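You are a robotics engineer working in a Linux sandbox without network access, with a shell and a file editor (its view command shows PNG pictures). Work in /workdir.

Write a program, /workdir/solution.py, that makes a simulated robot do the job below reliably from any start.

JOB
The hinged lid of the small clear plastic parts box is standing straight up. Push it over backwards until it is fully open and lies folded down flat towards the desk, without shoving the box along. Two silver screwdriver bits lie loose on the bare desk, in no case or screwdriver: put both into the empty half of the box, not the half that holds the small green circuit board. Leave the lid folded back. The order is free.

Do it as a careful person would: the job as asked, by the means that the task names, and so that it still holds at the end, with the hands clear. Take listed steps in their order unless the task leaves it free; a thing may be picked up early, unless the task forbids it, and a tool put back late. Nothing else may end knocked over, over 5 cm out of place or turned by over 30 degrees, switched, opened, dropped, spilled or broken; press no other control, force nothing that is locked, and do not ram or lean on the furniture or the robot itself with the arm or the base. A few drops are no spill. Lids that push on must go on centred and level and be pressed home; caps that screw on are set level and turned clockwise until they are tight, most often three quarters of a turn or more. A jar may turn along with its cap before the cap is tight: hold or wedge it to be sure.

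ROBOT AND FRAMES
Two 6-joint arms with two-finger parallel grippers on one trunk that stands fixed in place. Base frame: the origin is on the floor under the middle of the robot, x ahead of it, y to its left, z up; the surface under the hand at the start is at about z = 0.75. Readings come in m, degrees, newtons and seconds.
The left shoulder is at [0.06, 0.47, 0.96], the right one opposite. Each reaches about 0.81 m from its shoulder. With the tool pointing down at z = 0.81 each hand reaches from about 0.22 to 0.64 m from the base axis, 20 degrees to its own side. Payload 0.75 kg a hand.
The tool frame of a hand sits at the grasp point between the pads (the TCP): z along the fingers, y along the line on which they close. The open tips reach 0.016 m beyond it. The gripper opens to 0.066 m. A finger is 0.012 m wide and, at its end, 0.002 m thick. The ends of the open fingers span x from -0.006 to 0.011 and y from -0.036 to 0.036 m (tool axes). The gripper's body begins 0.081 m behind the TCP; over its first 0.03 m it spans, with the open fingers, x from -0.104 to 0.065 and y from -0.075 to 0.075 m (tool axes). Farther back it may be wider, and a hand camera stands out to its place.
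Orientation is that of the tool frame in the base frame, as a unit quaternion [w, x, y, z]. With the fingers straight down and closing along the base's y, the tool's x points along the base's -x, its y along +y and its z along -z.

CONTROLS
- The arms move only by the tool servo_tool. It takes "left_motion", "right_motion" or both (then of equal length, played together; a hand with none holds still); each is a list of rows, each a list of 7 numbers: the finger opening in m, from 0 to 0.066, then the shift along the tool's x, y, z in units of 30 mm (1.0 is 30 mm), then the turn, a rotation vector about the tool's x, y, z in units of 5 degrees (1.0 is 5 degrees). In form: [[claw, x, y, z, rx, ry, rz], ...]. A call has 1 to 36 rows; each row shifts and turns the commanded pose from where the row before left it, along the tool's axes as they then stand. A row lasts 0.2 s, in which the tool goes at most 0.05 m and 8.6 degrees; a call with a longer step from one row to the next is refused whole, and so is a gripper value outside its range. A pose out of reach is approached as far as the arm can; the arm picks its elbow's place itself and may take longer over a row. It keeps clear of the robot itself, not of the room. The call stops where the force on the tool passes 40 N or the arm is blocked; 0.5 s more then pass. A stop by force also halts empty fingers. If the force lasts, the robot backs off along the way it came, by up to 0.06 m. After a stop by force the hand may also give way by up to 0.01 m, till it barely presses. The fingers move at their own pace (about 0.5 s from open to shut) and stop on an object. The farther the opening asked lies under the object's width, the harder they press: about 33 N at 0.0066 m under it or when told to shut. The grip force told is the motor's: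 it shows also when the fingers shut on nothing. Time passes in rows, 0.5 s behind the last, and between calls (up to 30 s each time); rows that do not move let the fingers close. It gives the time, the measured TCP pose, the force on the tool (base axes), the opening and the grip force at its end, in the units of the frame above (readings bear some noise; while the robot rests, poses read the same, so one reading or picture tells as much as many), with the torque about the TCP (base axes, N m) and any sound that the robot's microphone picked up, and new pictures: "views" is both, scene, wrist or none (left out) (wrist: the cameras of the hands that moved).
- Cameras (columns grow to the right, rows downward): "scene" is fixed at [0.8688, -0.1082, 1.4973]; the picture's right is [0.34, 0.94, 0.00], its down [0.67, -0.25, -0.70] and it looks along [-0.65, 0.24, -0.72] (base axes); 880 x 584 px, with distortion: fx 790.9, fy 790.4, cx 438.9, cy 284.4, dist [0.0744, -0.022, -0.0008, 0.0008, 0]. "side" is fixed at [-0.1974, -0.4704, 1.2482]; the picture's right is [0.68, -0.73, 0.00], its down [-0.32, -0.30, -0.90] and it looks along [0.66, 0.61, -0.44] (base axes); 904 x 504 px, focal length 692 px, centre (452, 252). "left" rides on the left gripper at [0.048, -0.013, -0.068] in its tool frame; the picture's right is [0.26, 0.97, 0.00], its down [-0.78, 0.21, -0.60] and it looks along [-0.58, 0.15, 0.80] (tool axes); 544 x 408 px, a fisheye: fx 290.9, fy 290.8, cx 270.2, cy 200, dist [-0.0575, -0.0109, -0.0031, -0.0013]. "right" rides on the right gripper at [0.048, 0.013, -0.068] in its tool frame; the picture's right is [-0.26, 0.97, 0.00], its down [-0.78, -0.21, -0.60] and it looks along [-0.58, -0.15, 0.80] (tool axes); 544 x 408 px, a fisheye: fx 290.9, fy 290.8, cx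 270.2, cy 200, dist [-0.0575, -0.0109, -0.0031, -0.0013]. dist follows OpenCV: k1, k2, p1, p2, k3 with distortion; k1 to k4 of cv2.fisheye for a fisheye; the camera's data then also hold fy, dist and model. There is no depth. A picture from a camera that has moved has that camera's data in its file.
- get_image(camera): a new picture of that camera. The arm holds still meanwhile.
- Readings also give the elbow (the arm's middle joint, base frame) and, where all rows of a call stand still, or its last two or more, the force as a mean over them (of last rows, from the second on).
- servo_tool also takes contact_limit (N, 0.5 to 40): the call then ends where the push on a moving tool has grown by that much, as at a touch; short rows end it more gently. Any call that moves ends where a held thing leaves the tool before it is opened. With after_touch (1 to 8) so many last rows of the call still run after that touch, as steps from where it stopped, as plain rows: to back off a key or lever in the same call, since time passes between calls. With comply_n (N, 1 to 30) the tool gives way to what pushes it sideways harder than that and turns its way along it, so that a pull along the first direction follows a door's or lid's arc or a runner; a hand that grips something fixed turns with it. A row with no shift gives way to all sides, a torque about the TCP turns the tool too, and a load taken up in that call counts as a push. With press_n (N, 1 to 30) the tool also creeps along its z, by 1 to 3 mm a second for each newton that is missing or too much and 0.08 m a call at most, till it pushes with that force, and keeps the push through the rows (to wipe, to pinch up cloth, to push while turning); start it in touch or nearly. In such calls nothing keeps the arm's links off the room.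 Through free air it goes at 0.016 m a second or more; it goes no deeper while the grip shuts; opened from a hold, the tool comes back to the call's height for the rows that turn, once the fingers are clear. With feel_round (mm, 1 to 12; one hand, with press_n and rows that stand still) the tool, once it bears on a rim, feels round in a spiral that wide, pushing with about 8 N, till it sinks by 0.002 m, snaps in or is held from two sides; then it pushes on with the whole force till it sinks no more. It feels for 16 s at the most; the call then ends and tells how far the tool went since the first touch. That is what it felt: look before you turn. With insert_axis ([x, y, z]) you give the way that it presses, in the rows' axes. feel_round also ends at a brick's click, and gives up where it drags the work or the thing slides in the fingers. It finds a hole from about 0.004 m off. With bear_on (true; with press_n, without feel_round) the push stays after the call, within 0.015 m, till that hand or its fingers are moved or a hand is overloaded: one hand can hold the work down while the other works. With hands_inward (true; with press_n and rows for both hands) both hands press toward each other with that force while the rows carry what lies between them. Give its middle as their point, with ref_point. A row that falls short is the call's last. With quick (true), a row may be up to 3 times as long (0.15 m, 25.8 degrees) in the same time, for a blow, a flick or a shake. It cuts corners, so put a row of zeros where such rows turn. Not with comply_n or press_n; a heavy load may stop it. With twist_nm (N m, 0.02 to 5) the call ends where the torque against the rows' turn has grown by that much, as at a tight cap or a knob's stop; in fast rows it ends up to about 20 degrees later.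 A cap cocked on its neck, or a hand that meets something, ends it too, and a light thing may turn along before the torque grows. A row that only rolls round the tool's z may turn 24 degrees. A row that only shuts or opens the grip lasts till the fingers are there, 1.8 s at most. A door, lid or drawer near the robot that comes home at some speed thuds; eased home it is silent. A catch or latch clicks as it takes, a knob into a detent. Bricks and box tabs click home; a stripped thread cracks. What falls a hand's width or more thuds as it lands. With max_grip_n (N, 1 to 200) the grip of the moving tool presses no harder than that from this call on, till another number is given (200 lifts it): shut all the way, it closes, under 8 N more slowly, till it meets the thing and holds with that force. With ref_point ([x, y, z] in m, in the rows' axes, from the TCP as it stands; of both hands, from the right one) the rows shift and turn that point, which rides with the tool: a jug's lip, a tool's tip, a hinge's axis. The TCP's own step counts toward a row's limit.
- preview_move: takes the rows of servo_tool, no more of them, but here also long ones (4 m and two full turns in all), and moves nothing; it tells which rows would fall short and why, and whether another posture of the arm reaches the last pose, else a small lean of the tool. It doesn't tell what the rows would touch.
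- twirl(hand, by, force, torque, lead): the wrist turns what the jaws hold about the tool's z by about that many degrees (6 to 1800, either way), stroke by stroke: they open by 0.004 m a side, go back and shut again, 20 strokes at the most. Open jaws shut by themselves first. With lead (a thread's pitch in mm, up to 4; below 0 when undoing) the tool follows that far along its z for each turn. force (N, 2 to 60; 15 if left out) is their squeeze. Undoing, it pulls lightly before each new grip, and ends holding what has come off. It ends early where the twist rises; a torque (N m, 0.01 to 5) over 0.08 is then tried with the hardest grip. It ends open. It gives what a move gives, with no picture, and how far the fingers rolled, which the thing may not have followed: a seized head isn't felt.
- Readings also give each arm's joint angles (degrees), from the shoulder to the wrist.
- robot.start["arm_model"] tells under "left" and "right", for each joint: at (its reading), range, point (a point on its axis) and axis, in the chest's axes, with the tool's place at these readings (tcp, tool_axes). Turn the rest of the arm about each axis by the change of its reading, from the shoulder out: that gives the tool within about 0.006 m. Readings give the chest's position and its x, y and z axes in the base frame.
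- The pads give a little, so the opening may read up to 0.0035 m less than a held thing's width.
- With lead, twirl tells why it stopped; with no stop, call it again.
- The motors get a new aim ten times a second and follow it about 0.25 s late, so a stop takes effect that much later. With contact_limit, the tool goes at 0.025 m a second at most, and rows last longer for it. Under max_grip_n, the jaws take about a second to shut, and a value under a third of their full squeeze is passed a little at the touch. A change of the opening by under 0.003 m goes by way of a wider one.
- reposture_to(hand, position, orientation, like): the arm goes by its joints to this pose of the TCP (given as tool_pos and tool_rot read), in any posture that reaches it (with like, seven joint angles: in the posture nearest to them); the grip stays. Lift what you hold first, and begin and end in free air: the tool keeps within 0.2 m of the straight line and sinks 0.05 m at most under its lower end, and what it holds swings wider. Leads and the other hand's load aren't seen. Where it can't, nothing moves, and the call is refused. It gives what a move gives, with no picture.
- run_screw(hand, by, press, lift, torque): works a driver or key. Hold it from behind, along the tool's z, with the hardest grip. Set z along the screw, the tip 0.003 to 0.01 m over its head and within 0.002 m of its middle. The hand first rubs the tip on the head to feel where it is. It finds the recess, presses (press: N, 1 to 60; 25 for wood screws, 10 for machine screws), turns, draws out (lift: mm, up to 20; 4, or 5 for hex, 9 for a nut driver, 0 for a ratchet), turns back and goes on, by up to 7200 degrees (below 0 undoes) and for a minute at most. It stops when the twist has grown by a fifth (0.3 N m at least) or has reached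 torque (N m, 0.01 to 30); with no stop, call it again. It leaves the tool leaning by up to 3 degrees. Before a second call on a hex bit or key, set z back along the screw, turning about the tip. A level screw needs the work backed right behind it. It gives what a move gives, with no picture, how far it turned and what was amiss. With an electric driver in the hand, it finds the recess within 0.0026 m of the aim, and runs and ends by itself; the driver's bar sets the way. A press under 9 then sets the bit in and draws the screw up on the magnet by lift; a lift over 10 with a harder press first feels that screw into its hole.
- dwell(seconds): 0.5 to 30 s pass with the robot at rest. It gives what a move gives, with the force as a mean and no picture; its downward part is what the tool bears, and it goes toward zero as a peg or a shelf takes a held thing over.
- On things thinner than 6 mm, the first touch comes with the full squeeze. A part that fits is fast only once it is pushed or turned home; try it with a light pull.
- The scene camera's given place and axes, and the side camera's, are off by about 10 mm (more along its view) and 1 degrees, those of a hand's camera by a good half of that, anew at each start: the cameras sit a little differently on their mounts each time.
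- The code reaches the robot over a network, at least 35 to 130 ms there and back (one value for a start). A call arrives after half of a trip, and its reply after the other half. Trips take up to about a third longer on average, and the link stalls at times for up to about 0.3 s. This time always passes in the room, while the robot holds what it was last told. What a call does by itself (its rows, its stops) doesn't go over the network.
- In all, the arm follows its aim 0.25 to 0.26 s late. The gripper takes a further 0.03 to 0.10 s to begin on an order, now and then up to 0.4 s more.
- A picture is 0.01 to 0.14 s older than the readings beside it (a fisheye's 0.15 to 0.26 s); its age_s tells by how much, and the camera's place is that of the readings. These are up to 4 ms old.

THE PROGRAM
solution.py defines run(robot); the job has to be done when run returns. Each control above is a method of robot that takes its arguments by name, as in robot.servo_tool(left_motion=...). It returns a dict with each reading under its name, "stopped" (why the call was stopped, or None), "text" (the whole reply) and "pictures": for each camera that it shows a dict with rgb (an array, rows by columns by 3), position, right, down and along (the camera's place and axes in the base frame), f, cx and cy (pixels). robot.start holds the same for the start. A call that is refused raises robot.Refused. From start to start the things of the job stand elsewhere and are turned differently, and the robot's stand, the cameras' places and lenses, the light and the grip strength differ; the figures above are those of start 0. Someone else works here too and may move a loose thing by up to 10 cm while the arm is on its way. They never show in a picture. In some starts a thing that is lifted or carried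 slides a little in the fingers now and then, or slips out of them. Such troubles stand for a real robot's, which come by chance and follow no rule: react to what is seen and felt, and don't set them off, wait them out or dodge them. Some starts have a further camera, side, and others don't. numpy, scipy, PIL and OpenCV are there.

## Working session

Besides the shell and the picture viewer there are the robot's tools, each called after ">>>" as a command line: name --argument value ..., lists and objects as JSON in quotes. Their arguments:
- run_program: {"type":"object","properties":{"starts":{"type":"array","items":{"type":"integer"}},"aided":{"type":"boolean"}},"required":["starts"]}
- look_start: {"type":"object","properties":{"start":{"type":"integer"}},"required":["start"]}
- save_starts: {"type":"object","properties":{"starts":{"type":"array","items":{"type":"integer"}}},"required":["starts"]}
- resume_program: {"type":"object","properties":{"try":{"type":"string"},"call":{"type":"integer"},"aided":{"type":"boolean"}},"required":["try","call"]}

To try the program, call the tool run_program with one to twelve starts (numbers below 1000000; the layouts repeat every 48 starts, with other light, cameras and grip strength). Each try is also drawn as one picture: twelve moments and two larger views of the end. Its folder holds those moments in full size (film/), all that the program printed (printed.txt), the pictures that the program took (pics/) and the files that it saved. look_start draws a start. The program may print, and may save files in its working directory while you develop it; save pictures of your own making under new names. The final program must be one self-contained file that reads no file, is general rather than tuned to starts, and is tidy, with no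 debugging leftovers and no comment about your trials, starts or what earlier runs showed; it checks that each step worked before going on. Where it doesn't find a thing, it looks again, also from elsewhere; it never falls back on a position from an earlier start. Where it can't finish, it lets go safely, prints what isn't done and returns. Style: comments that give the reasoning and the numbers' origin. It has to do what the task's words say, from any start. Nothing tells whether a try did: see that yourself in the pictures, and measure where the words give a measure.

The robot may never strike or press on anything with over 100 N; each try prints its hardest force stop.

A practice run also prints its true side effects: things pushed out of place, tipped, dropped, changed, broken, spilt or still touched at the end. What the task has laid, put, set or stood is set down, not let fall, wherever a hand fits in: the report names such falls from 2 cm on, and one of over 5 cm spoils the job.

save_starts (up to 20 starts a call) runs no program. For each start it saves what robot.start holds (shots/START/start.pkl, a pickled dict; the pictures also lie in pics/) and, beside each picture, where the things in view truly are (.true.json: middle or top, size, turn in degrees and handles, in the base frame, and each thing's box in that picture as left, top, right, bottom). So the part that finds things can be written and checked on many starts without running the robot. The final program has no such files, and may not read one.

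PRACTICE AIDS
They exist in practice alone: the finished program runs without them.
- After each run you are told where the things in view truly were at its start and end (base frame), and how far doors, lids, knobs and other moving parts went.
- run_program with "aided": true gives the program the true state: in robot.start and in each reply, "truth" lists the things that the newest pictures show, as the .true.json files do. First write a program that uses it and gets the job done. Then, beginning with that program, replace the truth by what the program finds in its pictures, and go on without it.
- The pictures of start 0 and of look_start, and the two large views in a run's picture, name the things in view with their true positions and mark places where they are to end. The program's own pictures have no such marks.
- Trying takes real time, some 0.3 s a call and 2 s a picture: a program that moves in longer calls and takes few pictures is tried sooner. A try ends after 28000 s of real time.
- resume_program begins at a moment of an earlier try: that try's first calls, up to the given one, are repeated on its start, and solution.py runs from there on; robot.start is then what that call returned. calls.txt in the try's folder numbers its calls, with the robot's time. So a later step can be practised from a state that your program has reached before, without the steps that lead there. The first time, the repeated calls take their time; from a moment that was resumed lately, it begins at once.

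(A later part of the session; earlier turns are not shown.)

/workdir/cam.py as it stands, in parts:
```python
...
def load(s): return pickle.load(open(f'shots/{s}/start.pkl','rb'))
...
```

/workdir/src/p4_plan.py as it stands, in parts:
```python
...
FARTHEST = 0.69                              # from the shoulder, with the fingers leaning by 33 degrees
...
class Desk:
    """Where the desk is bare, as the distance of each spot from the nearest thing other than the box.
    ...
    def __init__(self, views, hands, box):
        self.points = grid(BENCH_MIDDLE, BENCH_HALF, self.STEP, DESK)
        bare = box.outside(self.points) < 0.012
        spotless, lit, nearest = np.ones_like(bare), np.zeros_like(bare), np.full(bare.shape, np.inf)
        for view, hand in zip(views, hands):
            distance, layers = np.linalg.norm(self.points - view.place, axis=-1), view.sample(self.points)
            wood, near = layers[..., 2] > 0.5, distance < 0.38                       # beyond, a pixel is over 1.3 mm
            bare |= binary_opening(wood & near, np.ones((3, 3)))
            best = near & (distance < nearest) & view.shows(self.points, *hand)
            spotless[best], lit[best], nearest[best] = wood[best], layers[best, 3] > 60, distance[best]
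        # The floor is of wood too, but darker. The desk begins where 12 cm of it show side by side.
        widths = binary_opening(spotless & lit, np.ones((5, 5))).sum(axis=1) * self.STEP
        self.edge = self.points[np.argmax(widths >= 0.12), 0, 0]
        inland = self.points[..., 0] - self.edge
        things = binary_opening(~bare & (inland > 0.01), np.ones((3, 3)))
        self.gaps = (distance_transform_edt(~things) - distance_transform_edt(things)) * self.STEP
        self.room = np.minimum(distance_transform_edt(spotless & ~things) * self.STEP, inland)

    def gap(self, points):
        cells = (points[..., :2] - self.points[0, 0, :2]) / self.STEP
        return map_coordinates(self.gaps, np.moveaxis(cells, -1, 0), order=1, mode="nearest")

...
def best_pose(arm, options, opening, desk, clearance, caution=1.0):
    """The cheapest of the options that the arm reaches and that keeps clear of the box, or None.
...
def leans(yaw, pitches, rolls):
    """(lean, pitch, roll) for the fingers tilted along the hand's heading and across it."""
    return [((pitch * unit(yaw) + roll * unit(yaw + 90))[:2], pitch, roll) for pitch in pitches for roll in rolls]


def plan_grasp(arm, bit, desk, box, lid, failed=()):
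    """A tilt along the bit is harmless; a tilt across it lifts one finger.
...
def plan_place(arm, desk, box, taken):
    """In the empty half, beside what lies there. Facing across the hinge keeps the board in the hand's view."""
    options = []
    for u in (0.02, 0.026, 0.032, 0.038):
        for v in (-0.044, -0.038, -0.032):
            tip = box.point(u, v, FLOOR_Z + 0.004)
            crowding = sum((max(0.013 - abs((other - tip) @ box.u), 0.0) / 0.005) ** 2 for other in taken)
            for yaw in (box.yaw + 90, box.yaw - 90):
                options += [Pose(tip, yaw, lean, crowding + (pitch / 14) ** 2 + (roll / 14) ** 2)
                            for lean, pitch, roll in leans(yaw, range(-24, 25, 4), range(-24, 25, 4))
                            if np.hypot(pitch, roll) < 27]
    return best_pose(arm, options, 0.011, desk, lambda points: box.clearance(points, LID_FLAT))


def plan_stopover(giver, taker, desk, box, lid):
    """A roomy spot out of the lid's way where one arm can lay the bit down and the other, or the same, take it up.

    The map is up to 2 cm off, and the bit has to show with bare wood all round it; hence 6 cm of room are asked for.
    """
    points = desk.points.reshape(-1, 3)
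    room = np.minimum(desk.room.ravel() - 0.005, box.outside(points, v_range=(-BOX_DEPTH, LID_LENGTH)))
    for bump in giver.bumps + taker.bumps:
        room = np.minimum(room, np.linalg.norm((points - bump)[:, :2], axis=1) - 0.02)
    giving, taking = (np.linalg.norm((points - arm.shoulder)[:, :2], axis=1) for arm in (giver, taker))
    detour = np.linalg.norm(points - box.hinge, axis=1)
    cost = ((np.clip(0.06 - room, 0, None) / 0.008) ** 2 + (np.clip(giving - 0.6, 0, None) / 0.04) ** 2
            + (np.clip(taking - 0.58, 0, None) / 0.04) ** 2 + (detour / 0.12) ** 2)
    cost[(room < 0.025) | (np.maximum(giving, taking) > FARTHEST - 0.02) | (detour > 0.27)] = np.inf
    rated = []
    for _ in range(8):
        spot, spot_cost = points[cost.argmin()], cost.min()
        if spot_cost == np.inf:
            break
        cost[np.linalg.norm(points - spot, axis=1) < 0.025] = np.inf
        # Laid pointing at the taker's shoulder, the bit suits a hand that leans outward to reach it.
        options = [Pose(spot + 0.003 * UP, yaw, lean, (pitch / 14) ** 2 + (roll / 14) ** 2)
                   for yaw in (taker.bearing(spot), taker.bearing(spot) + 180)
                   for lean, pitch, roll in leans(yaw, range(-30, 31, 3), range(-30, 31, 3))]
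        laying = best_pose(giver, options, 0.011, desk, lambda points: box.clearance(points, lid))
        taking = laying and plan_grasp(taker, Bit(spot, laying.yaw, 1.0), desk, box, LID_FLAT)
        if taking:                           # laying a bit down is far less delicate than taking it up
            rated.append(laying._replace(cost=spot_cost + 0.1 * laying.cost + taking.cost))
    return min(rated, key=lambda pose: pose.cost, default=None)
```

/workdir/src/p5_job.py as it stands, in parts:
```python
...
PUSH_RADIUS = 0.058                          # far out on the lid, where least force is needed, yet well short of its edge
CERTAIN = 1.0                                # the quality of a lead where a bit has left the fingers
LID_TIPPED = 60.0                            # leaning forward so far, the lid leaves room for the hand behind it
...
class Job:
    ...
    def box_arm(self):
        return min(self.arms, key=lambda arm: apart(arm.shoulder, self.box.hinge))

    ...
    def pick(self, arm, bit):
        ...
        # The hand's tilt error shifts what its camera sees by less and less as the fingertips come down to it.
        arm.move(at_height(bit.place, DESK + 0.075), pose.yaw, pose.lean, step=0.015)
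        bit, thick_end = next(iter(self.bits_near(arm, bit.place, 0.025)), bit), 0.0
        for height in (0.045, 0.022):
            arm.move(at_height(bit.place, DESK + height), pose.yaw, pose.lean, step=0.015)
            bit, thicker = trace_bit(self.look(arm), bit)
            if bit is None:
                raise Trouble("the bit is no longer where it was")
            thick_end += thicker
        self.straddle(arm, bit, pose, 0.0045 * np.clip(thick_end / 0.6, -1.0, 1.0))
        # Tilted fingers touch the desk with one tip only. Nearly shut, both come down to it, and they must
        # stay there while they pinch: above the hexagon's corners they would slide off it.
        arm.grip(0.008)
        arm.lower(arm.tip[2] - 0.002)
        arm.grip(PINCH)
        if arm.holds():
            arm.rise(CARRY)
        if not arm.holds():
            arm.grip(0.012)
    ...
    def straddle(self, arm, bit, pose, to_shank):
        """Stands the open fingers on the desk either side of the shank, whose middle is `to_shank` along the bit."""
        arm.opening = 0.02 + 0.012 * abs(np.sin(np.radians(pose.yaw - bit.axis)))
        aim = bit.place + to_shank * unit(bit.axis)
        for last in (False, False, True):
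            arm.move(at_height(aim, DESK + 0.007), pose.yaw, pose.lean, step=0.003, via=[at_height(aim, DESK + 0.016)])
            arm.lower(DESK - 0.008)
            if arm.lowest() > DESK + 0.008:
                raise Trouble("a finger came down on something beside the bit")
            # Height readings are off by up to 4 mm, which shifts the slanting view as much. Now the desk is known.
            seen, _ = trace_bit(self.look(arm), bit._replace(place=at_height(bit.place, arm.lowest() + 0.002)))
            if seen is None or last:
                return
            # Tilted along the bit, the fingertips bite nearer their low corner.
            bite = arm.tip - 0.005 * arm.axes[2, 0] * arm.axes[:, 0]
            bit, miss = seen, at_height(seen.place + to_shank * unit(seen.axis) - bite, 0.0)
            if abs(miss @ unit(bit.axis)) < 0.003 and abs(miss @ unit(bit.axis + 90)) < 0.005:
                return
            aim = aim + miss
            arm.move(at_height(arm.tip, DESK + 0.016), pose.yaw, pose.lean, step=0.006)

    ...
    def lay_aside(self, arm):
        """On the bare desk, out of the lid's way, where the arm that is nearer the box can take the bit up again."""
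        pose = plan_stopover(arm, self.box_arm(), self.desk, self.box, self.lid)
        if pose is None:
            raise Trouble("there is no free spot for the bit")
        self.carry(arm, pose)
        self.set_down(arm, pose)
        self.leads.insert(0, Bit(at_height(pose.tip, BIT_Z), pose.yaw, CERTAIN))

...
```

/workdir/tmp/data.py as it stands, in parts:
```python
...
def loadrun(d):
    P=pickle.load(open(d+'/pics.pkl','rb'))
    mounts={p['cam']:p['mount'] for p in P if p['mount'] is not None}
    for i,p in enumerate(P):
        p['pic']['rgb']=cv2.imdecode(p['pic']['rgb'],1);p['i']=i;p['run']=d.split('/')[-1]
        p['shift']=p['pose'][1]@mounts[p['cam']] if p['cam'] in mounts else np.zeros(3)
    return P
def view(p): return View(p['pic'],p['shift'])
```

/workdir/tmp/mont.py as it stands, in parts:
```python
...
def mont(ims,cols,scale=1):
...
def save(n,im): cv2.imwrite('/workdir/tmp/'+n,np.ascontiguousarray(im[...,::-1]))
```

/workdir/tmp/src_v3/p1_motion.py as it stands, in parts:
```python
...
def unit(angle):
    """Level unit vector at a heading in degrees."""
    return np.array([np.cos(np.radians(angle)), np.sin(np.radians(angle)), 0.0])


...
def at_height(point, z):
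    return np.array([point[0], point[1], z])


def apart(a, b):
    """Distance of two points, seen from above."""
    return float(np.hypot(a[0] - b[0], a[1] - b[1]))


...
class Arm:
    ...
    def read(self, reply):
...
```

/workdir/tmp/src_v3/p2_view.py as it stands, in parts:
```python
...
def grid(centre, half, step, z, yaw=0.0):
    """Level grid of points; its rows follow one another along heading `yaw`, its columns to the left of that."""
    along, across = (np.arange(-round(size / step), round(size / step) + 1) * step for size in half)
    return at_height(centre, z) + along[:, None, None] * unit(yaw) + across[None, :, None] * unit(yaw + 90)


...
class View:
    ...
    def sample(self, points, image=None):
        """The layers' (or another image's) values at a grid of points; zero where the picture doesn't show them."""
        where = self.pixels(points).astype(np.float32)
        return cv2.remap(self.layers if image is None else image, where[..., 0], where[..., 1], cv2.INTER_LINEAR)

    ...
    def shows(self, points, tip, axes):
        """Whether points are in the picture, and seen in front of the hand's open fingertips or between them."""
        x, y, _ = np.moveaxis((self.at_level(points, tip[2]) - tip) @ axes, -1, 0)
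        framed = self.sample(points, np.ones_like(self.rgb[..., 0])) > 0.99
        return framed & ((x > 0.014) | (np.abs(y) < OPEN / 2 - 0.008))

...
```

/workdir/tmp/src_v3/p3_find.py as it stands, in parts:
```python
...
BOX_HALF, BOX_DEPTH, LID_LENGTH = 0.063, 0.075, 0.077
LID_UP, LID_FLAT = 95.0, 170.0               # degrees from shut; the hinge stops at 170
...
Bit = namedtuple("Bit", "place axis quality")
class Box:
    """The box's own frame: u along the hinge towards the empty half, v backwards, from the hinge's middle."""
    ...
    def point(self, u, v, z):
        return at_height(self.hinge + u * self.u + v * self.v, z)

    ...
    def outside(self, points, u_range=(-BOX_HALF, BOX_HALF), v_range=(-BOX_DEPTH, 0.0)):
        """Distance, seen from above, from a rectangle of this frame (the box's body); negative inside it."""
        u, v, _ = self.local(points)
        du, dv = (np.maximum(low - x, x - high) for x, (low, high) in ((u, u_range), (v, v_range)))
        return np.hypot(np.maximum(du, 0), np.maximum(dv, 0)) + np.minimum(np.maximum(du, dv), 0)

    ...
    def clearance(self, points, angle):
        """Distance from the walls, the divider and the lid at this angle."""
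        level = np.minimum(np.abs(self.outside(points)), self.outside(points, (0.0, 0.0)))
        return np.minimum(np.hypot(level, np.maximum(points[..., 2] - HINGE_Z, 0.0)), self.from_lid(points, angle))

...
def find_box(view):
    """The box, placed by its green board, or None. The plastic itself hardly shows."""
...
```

```bash
cd /workdir && python - <<'E'
p='src/p4_plan.py';s=open(p).read()
s=s.replace("""        bare = box.outside(self.points) < 0.012
        spotless, lit, nearest = np.ones_like(bare), np.zeros_like(bare), np.full(bare.shape, np.inf)
""","""        boxed = box.outside(self.points) < 0.012
        bare, spotless, lit = boxed.copy(), np.ones_like(boxed), np.zeros_like(boxed)
        nearest = np.full(boxed.shape, np.inf)
""")
s=s.replace("distance_transform_edt(spotless & ~things) * self.STEP","distance_transform_edt(boxed | spotless & ~things) * self.STEP")
open(p,'w').write(s)
E
cd tmp; cat > d4.py <<'E'
from data import *
from p4_plan import *
import sys,json,time
from p5_job import LID_TIPPED
class R: pass
r=sys.argv[1]
P=loadrun('/workdir/runs/'+r)
S=[p for p in P if p['stack'][-1]=='survey' and p['cam']!='scene'][:16]
V=[view(p) for p in S];tips=[(p['pose'][0]+p['pose'][1]@TIP,p['pose'][1]) for p in S]
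box0=min([(np.linalg.norm(b.board-v.place),b) for v in V if (b:=find_box(v))],key=lambda x:x[0])[1]
d0=Desk(V,tips,box0)
f0=np.array(next(p['T']['1.8 mm flat bit']['centre'] for p in P if '1.8 mm flat bit' in p['T']))
def desc(p,axis):
    if p is None: return 'None'
    sk=(p.yaw-axis+90)%180-90
    return 'sk%3.0f p%3.0f r%3.0f c%5.1f'%(sk,p.lean@unit(p.yaw)[:2],p.lean@unit(p.yaw+90)[:2],p.cost)
for s in (range(48) if len(sys.argv)<3 else map(int,sys.argv[2:])):
    rob=R();rob.start=pickle.load(open(f'/workdir/shots/{s}/start.pkl','rb'))
    T={}
    for f in glob.glob(f'/workdir/shots/{s}/pics/*.true.json'):
        for t in json.load(open(f))['things']: T[t['name']]=t
    L,Rr=Arm(rob,'left'),Arm(rob,'right')
    if '1.8 mm flat bit' in T: f=np.array(T['1.8 mm flat bit']['centre'])
    else: f=np.array(T['1.8 mm cross bit']['centre'])-[.207,.431,0]
    d=copy.copy(d0);sh=at_height(f-f0,0);d.points=d0.points+sh;d.edge=d0.edge+sh[0]
    yaw=T['clear parts box']['yaw'];piv=np.array(T['clear parts box lid']['pivot'])
    box=Box(piv-0.031*unit(yaw)-0.038*unit(yaw+90),yaw)
    arm=min((L,Rr),key=lambda a:apart(a.shoulder,box.hinge))
    bit=Bit(f,30.0,1);o=box.outside(f,v_range=(0,LID_LENGTH))
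    flat=plan_grasp(Rr,bit,d,box,LID_FLAT)
    way=o<=0.05 and (flat is None or flat.cost>10 or o<0.02)
    line='%2d %s o%.3f flat:%s'%(s,arm.side[0],o,desc(flat,30))
    if way:
        now,tp=(plan_grasp(arm,bit,d,box,a) for a in (95,LID_TIPPED))
        tip=tp and (now is None or now.cost>max(22,tp.cost+5))
        so=plan_stopover(arm,arm,d,box,LID_TIPPED if tip else 95)
        line+=' WAY now:%s tipped:%s %s so %s'%(desc(now,30),desc(tp,30),'TIP' if tip else '',so and (so.tip-f+[.349,-.177,0])[:2].round(3))
    if plan_place(Rr,d,box,[]) is None: line+=' RIGHT CANNOT PLACE'
    if plan_place(L,d,box,[]) is None:
        so=plan_stopover(L,arm,d,box,LID_FLAT)
        line+=' RELAY %s'%(so and ((so.tip-f+[.349,-.177,0])[:2].round(3),so.lean.round(),'box %.3f'%box.outside(so.tip,v_range=(-BOX_DEPTH,LID_LENGTH)),desc(plan_grasp(arm,Bit(so.tip,so.yaw,1),d,box,LID_FLAT),so.yaw)),)
    print(line,flush=True)
E
time python d4.py 018_start145
```

```text
 0 r o0.049 flat:sk 30 p -5 r  0 c  5.6
 1 r o-0.018 flat:None WAY now:sk 30 p 20 r-12 c 31.2 tipped:sk 30 p  5 r -0 c 14.6 TIP so [ 0.515 -0.105]
 2 r o0.015 flat:sk 15 p -5 r -4 c  9.1 WAY now:sk 15 p 10 r -4 c 12.5 tipped:sk-15 p-10 r -4 c  5.5  so [ 0.515 -0.05 ]
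 3 r o0.083 flat:sk 15 p-15 r  0 c  2.0
 4 r o0.023 flat:sk  0 p-30 r  4 c 16.6 WAY now:sk 15 p 10 r -4 c 13.3 tipped:sk  0 p -0 r -4 c  5.5  so [ 0.44 -0.13]
 5 r o0.021 flat:sk 15 p -5 r -4 c  3.1
 6 l o0.099 flat:sk 15 p-15 r  0 c  2.0
 7 r o0.120 flat:sk 15 p-10 r  0 c  2.9
 8 r o0.015 flat:sk 30 p -5 r -0 c 20.4 WAY now:sk 30 p -0 r  4 c  7.8 tipped:sk 30 p 10 r  0 c  3.5  so [ 0.495 -0.11 ]
 9 r o-0.019 flat:sk-45 p  0 r-12 c 57.2 WAY now:sk 30 p 10 r -4 c 16.1 tipped:sk 15 p  5 r -4 c  7.9  so [ 0.515 -0.1  ]
10 r o-0.007 flat:sk 30 p 30 r-12 c 54.3 WAY now:sk 30 p 15 r -8 c 19.5 tipped:sk-15 p-10 r -4 c  5.4  so [ 0.495 -0.075]
11 r o0.025 flat:sk 30 p -5 r 12 c 25.6 WAY now:sk-15 p 25 r -8 c 12.2 tipped:sk 15 p  5 r -4 c  7.9  so [ 0.5   -0.105]
12 l o0.131 flat:sk 15 p-15 r  0 c  2.0
13 r o0.171 flat:sk 15 p-15 r  0 c  2.0
14 r o0.129 flat:sk 15 p-15 r  0 c  2.0
15 l o0.165 flat:sk 15 p-15 r  0 c  2.0
16 r o0.039 flat:sk 15 p-10 r -4 c  2.2
17 r o0.070 flat:sk 15 p-15 r  0 c  2.0
18 r o0.152 flat:sk 15 p-15 r  0 c  2.0
19 r o0.165 flat:sk 15 p-15 r  0 c  2.0
20 r o0.056 flat:sk 15 p-15 r  0 c  2.0
21 r o0.043 flat:sk 15 p -5 r -4 c  3.5
22 r o0.068 flat:sk 15 p-10 r  0 c  2.6
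23 r o0.063 flat:sk 15 p-15 r  0 c  2.0
24 r o0.034 flat:sk 15 p-10 r  0 c  2.1
25 r o0.159 flat:sk 15 p-15 r  0 c  2.0
26 r o0.148 flat:sk 15 p-15 r  0 c  2.0 RELAY (array([ 0.335, -0.04 ]), array([18.,  6.]), 'box 0.035', 'sk  0 p 15 r  0 c  1.9')
27 l o0.172 flat:sk 15 p-15 r  0 c  2.0
28 r o0.166 flat:sk 15 p-15 r  0 c  2.0
29 r o0.154 flat:sk 15 p-15 r  0 c  2.0 RELAY (array([ 0.33, -0.02]), array([38., -0.]), 'box 0.035', 'sk 15 p 20 r -0 c  4.7')
30 r o0.217 flat:sk 15 p-15 r  0 c  2.0 RELAY (array([ 0.36, -0.05]), array([33., -7.]), 'box 0.072', 'sk 15 p 10 r  0 c  1.5')
31 r o0.010 flat:sk 45 p 20 r-12 c 51.0 WAY now:sk 15 p 10 r -4 c 12.4 tipped:sk  0 p -5 r -4 c  4.1  so [ 0.465 -0.11 ]
32 r o0.077 flat:sk 15 p-15 r  0 c  2.0 RELAY (array([0.53, 0.05]), array([  0., -42.]), 'box 0.088', 'sk 30 p 35 r  4 c 47.5')
33 l o0.169 flat:sk 15 p-15 r  0 c  2.0 RELAY (array([ 0.365, -0.1  ]), array([ 5., -8.]), 'box 0.061', 'sk  0 p 10 r  0 c  0.7')
34 r o0.163 flat:sk 15 p-15 r  0 c  2.0
35 r o0.098 flat:sk 15 p-15 r  0 c  2.0
36 r o0.013 flat:sk 30 p-15 r  8 c 23.9 WAY now:sk 30 p -0 r  4 c  8.3 tipped:sk 30 p 10 r  0 c  3.5  so [ 0.515 -0.11 ]
37 r o0.009 flat:sk-30 p-35 r  4 c 12.8 WAY now:sk-15 p 25 r -8 c 11.8 tipped:sk 15 p  5 r -4 c  7.9  so [ 0.54  -0.105] RELAY (array([ 0.34, -0.03]), array([34.,  4.]), 'box 0.041', 'sk  0 p 20 r -0 c  3.1')
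38 r o0.117 flat:sk 30 p -5 r  0 c  4.0 RELAY (array([0.53, 0.05]), array([ -0., -42.]), 'box 0.070', 'sk 45 p-35 r  4 c 55.5')
39 r o0.048 flat:sk 15 p-15 r  0 c  2.0
40 r o-0.019 flat:sk-30 p  5 r-12 c 59.3 WAY now:sk 30 p  5 r -4 c 14.8 tipped:sk  0 p -5 r  4 c  7.5  so [ 0.515 -0.11 ]
41 l o0.205 flat:sk 15 p-15 r  0 c  2.0
42 l o0.199 flat:sk 15 p-15 r  0 c  2.0
43 r o-0.004 flat:sk 45 p-35 r-12 c128.0 WAY now:sk 30 p 10 r -4 c 14.8 tipped:sk  0 p -0 r -4 c  5.2  so [ 0.45 -0.13]
44 r o0.044 flat:sk  0 p-15 r -4 c  3.3
45 r o-0.001 flat:sk 45 p 35 r -4 c 82.5 WAY now:sk 15 p 10 r -4 c 13.1 tipped:sk 30 p  5 r  0 c  3.6  so [ 0.45  -0.125]
46 r o0.150 flat:sk 15 p-15 r  0 c  2.0
47 r o0.106 flat:sk 15 p-15 r  0 c  2.0
real	0m56.657s
user	0m55.226s
sys	0m0.265s
```

```bash
cd /workdir/tmp; cat > d5.py <<'E'
exec(open('d4.py').read().split("for s in (range")[0])
pts=grid(BENCH_MIDDLE,BENCH_HALF,0.001,DESK)
best=np.full(pts.shape[:2],9.0);im0=np.zeros(pts.shape[:2]+(3,),np.float32)
for v,t in zip(V,tips):
    dd=np.where(v.shows(pts,*t),np.linalg.norm(pts-v.place,axis=-1),9.0)
    m=dd<best;best[m]=dd[m];im0[m]=v.sample(pts,v.rgb)[m]
d2=copy.copy(d0);d2.gaps=d0.room;g=d2.gap(pts);im0[g<0.003]=im0[g<0.003]*0.6+np.array([90,0,0])
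out=[]
import p4_plan
for s in map(int,sys.argv[2:]):
    rob=R();rob.start=pickle.load(open(f'/workdir/shots/{s}/start.pkl','rb'))
    T={}
    for f in glob.glob(f'/workdir/shots/{s}/pics/*.true.json'):
        for t in json.load(open(f))['things']: T[t['name']]=t
    L,Rr=Arm(rob,'left'),Arm(rob,'right')
    f=np.array(T['1.8 mm flat bit']['centre'])
    d=copy.copy(d0);sh=at_height(f-f0,0);d.points=d0.points+sh;d.edge=d0.edge+sh[0]
    yaw=T['clear parts box']['yaw'];piv=np.array(T['clear parts box lid']['pivot'])
    box=Box(piv-0.031*unit(yaw)-0.038*unit(yaw+90),yaw)
    im=np.ascontiguousarray(im0.astype(np.uint8))
    px=lambda p:(int((p[1]-sh[1]-pts[0,0,1])*1000),int((p[0]-sh[0]-pts[0,0,0])*1000))
    cv2.polylines(im,[np.int32([px(box.point(u,v,0)) for u,v in ((-.063,-.075),(.063,-.075),(.063,.077),(-.063,.077))])],True,(255,255,0))
    cv2.polylines(im,[np.int32([px(box.point(u,v,0)) for u,v in ((0,-.075),(.063,-.075),(.063,0),(0,0))])],True,(0,255,0))
    for a in (L,Rr): cv2.circle(im,px(a.shoulder),670,(255,255,255),1)
    print(s,sh.round(2),'to empty half L %.3f R %.3f'%tuple(apart(a.shoulder,box.empty_half) for a in (L,Rr)),desc(plan_place(Rr,d,box,[]),box.yaw+90))
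    pg=p4_plan.plan_grasp
    def spy(arm,bit,*a):
        p=pg(arm,bit,*a);cv2.circle(im,px(bit.place),3,(0,255,255),-1);print('   ',(bit.place-sh)[:2].round(3),desc(p,bit.axis));return p
    p4_plan.plan_grasp=spy
    so=plan_stopover(L,Rr,d,box,LID_FLAT);p4_plan.plan_grasp=pg
    if so: cv2.circle(im,px(so.tip),8,(0,0,255),2)
    out.append(im[::-1,::-1][120:540,380:880])
save('a.png',mont(out,3,1))
E
python d5.py 018_start145 26 32 33 38 29 37 | grep -v "^    " ; python d5.py 018_start145 32 38 > /tmp/o.txt; cat /tmp/o.txt;  python d5.py 018_start145 26 32 33 38 29 37 >/dev/null
```

```text
26 [0. 0. 0.] to empty half L 0.687 R 0.545 sk  0 p  0 r  0 c  0.0
32 [ 0.   -0.05  0.  ] to empty half L 0.686 R 0.543 sk  0 p -4 r 12 c  0.9
33 [0.   0.05 0.  ] to empty half L 0.677 R 0.641 sk  0 p 12 r-16 c  3.1
38 [ 0.   -0.05  0.  ] to empty half L 0.729 R 0.485 sk  0 p  0 r  0 c  0.0
29 [ 0.05 -0.05  0.  ] to empty half L 0.735 R 0.573 sk  0 p  0 r  0 c  0.0
37 [-0.05 -0.05  0.  ] to empty half L 0.684 R 0.429 sk  0 p  0 r  0 c  0.0
32 [ 0.   -0.05  0.  ] to empty half L 0.686 R 0.543 sk  0 p -4 r 12 c  0.9
    [0.53 0.05] sk 30 p 35 r  4 c 47.5
38 [ 0.   -0.05  0.  ] to empty half L 0.729 R 0.485 sk  0 p  0 r  0 c  0.0
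    [0.53 0.05] sk 45 p-35 r  4 c 55.5
```

View /workdir/tmp/a.png

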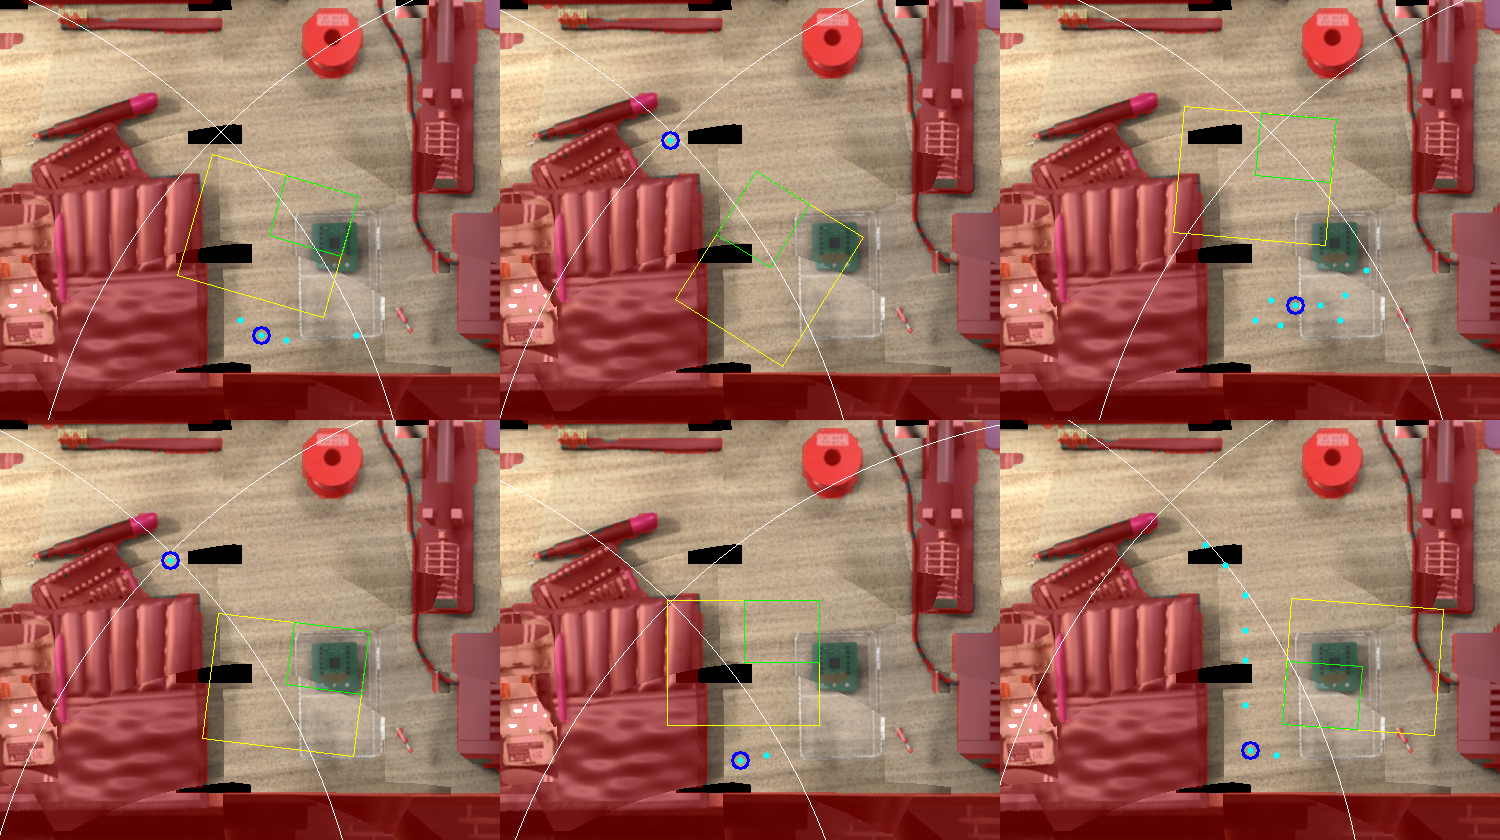

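```bash
cd /workdir && python - <<'E'
p='src/p4_plan.py';s=open(p).read()
s=s.replace("""leans(yaw, range(-24, 25, 4), range(-24, 25, 4))
                            if np.hypot(pitch, roll) < 27]""","""leans(yaw, range(-32, 33, 4), range(-32, 33, 4))
                            if np.hypot(pitch, roll) < 35]""")
s=s.replace("(np.clip(giving - 0.6, 0, None) / 0.04) ** 2","(np.clip(giving - 0.62, 0, None) / 0.04) ** 2")
s=s.replace("cost[(room < 0.025) | (np.maximum(giving, taking) > FARTHEST - 0.02) | (detour > 0.27)] = np.inf","cost[(room < 0.02) | (giving > FARTHEST + 0.02) | (taking > FARTHEST - 0.02) | (detour > 0.27)] = np.inf")
s=s.replace("leans(yaw, range(-30, 31, 3), range(-30, 31, 3))]","leans(yaw, range(-40, 41, 4), range(-40, 41, 4)) if np.hypot(pitch, roll) < 43]")
open(p,'w').write(s)
p='src/p5_job.py';s=open(p).read()
s=s.replace("""        pose = plan_stopover(arm, self.box_arm(), self.desk, self.box, self.lid)""","""        taker = min(self.arms, key=lambda arm: apart(arm.shoulder, self.box.empty_half))
        pose = plan_stopover(arm, taker, self.desk, self.box, self.lid)""")
open(p,'w').write(s)
E
cd tmp; sed -i "s/        so=plan_stopover(L,arm,d,box,LID_FLAT)/        arm=Rr;so=plan_stopover(L,arm,d,box,LID_FLAT)/; s/    print(line,flush=True)/    print(line,'| L place',desc(plan_place(L,d,box,[]),box.yaw+90),'2nd',desc(plan_place(L,d,box,[box.point(.032,-.038,0)]),box.yaw+90),flush=True)/" d4.py; python d4.py 018_start145 26 29 30 32 33 37 38 25 28 34 13 18 1 9 | cut -c1-260;  python d4.py 018_start182 26 29 30 32 33 37 38| cut -c1-260
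```

```text
26 r o0.148 flat:sk 15 p-15 r  0 c  2.0 RELAY (array([ 0.34, -0.14]), array([ 19., -21.]), 'box 0.040', 'sk  0 p  0 r  0 c  0.0') | L place None 2nd None
29 r o0.154 flat:sk 15 p-15 r  0 c  2.0 RELAY (array([ 0.33 , -0.045]), array([29., -9.]), 'box 0.035', 'sk 15 p 10 r  0 c  1.7') | L place None 2nd None
30 r o0.217 flat:sk 15 p-15 r  0 c  2.0 RELAY (array([ 0.36 , -0.075]), array([ 35., -15.]), 'box 0.082', 'sk  0 p  5 r -0 c  0.4') | L place None 2nd None
32 r o0.077 flat:sk 15 p-15 r  0 c  2.0 RELAY (array([ 0.325, -0.105]), array([ 31., -26.]), 'box 0.026', 'sk 15 p 10 r  0 c  1.2') | L place None 2nd None
33 l o0.169 flat:sk 15 p-15 r  0 c  2.0 RELAY (array([ 0.365, -0.075]), array([6., 1.]), 'box 0.063', 'sk  0 p  5 r  0 c  0.2') | L place None 2nd None
37 r o0.009 flat:sk-30 p-35 r  4 c 12.8 WAY now:sk-15 p 25 r -8 c 11.8 tipped:sk 15 p  5 r -4 c  7.9  so [ 0.54  -0.105] | L place sk  0 p 32 r 12 c 13.8 2nd sk  0 p 32 r 12 c 15.7
38 r o0.117 flat:sk 30 p -5 r  0 c  4.0 RELAY (array([ 0.52, -0.02]), array([ 17., -38.]), 'box 0.045', 'sk 30 p-15 r -4 c  6.7') | L place None 2nd None
25 r o0.159 flat:sk 15 p-15 r  0 c  2.0 | L place sk  0 p-16 r 12 c  2.8 2nd sk  0 p-16 r 12 c  4.7
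28 r o0.166 flat:sk 15 p-15 r  0 c  2.0 | L place sk  0 p 12 r 16 c 38.7 2nd sk  0 p 12 r 16 c 40.6
34 r o0.163 flat:sk 15 p-15 r  0 c  2.0 | L place sk  0 p 16 r 24 c 62.9 2nd sk  0 p 16 r 24 c 64.8
13 r o0.171 flat:sk 15 p-15 r  0 c  2.0 | L place sk  0 p  4 r-20 c 10.1 2nd sk  0 p  4 r-20 c 12.1
18 r o0.152 flat:sk 15 p-15 r  0 c  2.0 | L place sk  0 p -4 r 16 c  5.2 2nd sk  0 p -4 r 16 c  7.2
 1 r o-0.018 flat:None WAY now:sk 30 p 20 r-12 c 31.2 tipped:sk 30 p  5 r -0 c 14.6 TIP so [ 0.515 -0.105] | L place sk  0 p 20 r 12 c  3.8 2nd sk  0 p 20 r 16 c  4.5
 9 r o-0.019 flat:sk-45 p  0 r-12 c 57.2 WAY now:sk 30 p 10 r -4 c 16.1 tipped:sk 15 p  5 r -4 c  7.9  so [ 0.515 -0.1  ] | L place sk  0 p  0 r  0 c  0.0 2nd sk  0 p  0 r 12 c  1.2
26 r o0.148 flat:sk 15 p-20 r -4 c  5.7 RELAY (array([ 0.33, -0.02]), array([15., 10.]), 'box 0.046', 'sk 15 p  5 r -0 c  0.9') | L place None 2nd None
29 r o0.154 flat:sk 15 p-20 r -4 c  5.7 RELAY (array([ 0.325, -0.045]), array([ 21., -12.]), 'box 0.040', 'sk 15 p  5 r  0 c  0.7') | L place None 2nd None
30 r o0.217 flat:sk 15 p-20 r -4 c  5.7 RELAY (array([ 0.35 , -0.065]), array([ 24., -15.]), 'box 0.087', 'sk  0 p  5 r -0 c  0.2') | L place None 2nd None
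32 r o0.077 flat:sk 15 p-20 r -4 c  5.7 RELAY (array([ 0.325, -0.12 ]), array([ 30., -26.]), 'box 0.039', 'sk  0 p  5 r  0 c  0.2') | L place None 2nd None
33 l o0.169 flat:sk 15 p-20 r -4 c  5.7 RELAY (array([ 0.37 , -0.065]), array([ 3., -2.]), 'box 0.059', 'sk  0 p  5 r  0 c  0.2') | L place None 2nd None
37 r o0.009 flat:sk-30 p-35 r  4 c 18.4 WAY now:sk-30 p 30 r -8 c 18.6 tipped:sk  0 p  5 r -8 c 14.0  so [ 0.34  -0.015] | L place sk  0 p 32 r  8 c 13.0 2nd sk  0 p 32 r 12 c 15.6
38 r o0.117 flat:sk 45 p 10 r  0 c 12.1 RELAY (array([ 0.315, -0.04 ]), array([16., -6.]), 'box 0.030', 'sk-15 p 15 r -0 c  3.6') | L place None 2nd None
```

```bash
cd /workdir && python - <<'E'
p='src/p4_plan.py';s=open(p).read()
s=s.replace("""        laying = best_pose(giver, options, 0.011, desk, lambda points: box.clearance(points, lid))
""","""        laying = best_pose(giver, options, 0.011, desk, lambda points: box.clearance(points, lid), 0.25)
""")
s=s.replace("spot_cost + 0.1 * laying.cost","spot_cost + 0.3 * laying.cost")
s=s.replace("spotless & ~things) * self.STEP, inland)","spotless & ~things) * self.STEP, inland - 0.005)")
s=s.replace("cost[(room < 0.02) |","cost[(room < 0.015) |")
open(p,'w').write(s)
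E
cd tmp; sed -i "s/,'| L place.*,flush=True)/,flush=True)/" d4.py; for r in 018_start145 018_start182 018_start120 017_start149; do python d4.py $r 26 29 32 33 38| cut -c1-2,45-260; done
```

```text
26Y (array([ 0.345, -0.14 ]), array([ 19., -21.]), 'box 0.038', 'sk  0 p  0 r  0 c  0.0')
29Y (array([ 0.335, -0.08 ]), array([ 20., -25.]), 'box 0.030', 'sk-15 p 10 r  0 c  1.9')
32Y (array([ 0.33, -0.11]), array([ 28., -29.]), 'box 0.027', 'sk 15 p  5 r  0 c  0.9')
33Y (array([ 0.365, -0.075]), array([ 3., -2.]), 'box 0.063', 'sk  0 p  5 r -0 c  0.2')
38Y (array([ 0.52, -0.02]), array([ 17., -38.]), 'box 0.045', 'sk 30 p-15 r -4 c  6.7')
26Y (array([ 0.335, -0.005]), array([ 6., 10.]), 'box 0.045', 'sk 15 p 15 r  0 c  2.0')
29Y (array([ 0.325, -0.04 ]), array([24., -9.]), 'box 0.040', 'sk 15 p  5 r  0 c  0.7')
32Y (array([ 0.33, -0.12]), array([ 30., -27.]), 'box 0.036', 'sk  0 p  5 r -0 c  0.2')
33Y (array([ 0.37 , -0.065]), array([0., 0.]), 'box 0.059', 'sk  0 p  5 r  0 c  0.2')
38Y (array([ 0.53, -0.01]), array([ 23., -33.]), 'box 0.053', 'sk 30 p-15 r -0 c  4.9')
26Y (array([ 0.33, -0.02]), array([4., 7.]), 'box 0.046', 'sk 15 p  5 r -0 c  1.0')
29Y (array([ 0.325, -0.045]), array([ 21., -12.]), 'box 0.040', 'sk 15 p  5 r  0 c  0.6')
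32Y (array([ 0.325, -0.12 ]), array([ 30., -26.]), 'box 0.039', 'sk  0 p  5 r  0 c  0.2')
33Y (array([ 0.37 , -0.065]), array([0., 0.]), 'box 0.059', 'sk  0 p  5 r  0 c  0.2')
38Y (array([ 0.315, -0.04 ]), array([16., -6.]), 'box 0.030', 'sk-15 p 15 r -0 c  3.8')
26Y (array([ 0.345, -0.135]), array([ 11., -25.]), 'box 0.033', 'sk  0 p  0 r  0 c  0.0')
29Y (array([ 0.335, -0.03 ]), array([26., -6.]), 'box 0.030', 'sk  0 p 20 r  0 c  4.1')
32Y (array([0.535, 0.01 ]), array([ 15., -35.]), 'box 0.057', 'sk 15 p 25 r  4 c  9.4')
33Y (array([ 0.37 , -0.035]), array([-1.,  6.]), 'box 0.062', 'sk 15 p 10 r  0 c  1.1')
38Y (array([0.535, 0.   ]), array([ 21., -35.]), 'box 0.057', 'sk 30 p-20 r  0 c  6.9')
```

```bash
cd /workdir/runs && python - <<'E'
import glob,re
for r in sorted(glob.glob('01[678]_*')):
    L=open(r+'/dev.txt').read().split('\n');cur=None
    for l in L:
        if '> straddle' in l: cur=[]
        elif cur is not None and '< trace_bit' in l:
            m=re.search(r'q([\d.]+)',l);cur.append(m.group(1) if m else '-')
        elif cur is not None and ('> deliver' in l or '! pick' in l):
            if len(cur)>1 or '!' in l or (cur and cur[0]<'0.72'): print(r,cur,'MISS' if '!' in l else '')
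            cur=None
E
```

```text
016_start100 ['0.85', '0.85', '0.85'] 
016_start104 ['0.88', '0.89'] 
016_start104 ['0.91'] MISS
016_start106 ['0.77', '0.76', '0.79'] 
016_start107 ['0.76', '0.84', '0.85'] MISS
016_start107 ['0.74'] MISS
016_start126 ['0.85', '0.85', '0.83'] 
017_start136 ['0.90'] MISS
017_start146 ['0.89', '0.88', '0.87'] 
017_start152 ['0.87', '0.86', '0.83'] 
017_start155 ['0.86', '0.87'] 
017_start155 ['0.85', '0.86'] 
018_start120 ['0.83', '0.78', '0.81'] 
018_start141 ['0.91'] MISS
018_start141 ['0.79'] MISS
018_start154 ['0.91'] MISS
018_start173 ['0.89', '0.90'] 
018_start173 ['0.61', '-'] MISS
018_start182 ['0.66', '-'] MISS
```

```bash
cd /workdir && python - <<'E'
p='src/p5_job.py';s=open(p).read()
s=s.replace("""            thick_end += thicker
        self.straddle""","""            thick_end += thicker
        self.leads[0] = bit._replace(quality=CERTAIN)
        self.straddle""")
s=s.replace("""            if seen is None or last:
                return""","""            if seen is None or seen.quality < 0.7 or last:       # a poor fit means that a finger hides part of it
                return""")
s=s.replace("# the quality of a lead where a bit has left the fingers","# the quality of a lead where the fingers have been at a bit")
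open(p,'w').write(s)
E
python build.py dev
```

```text
(no output)
```

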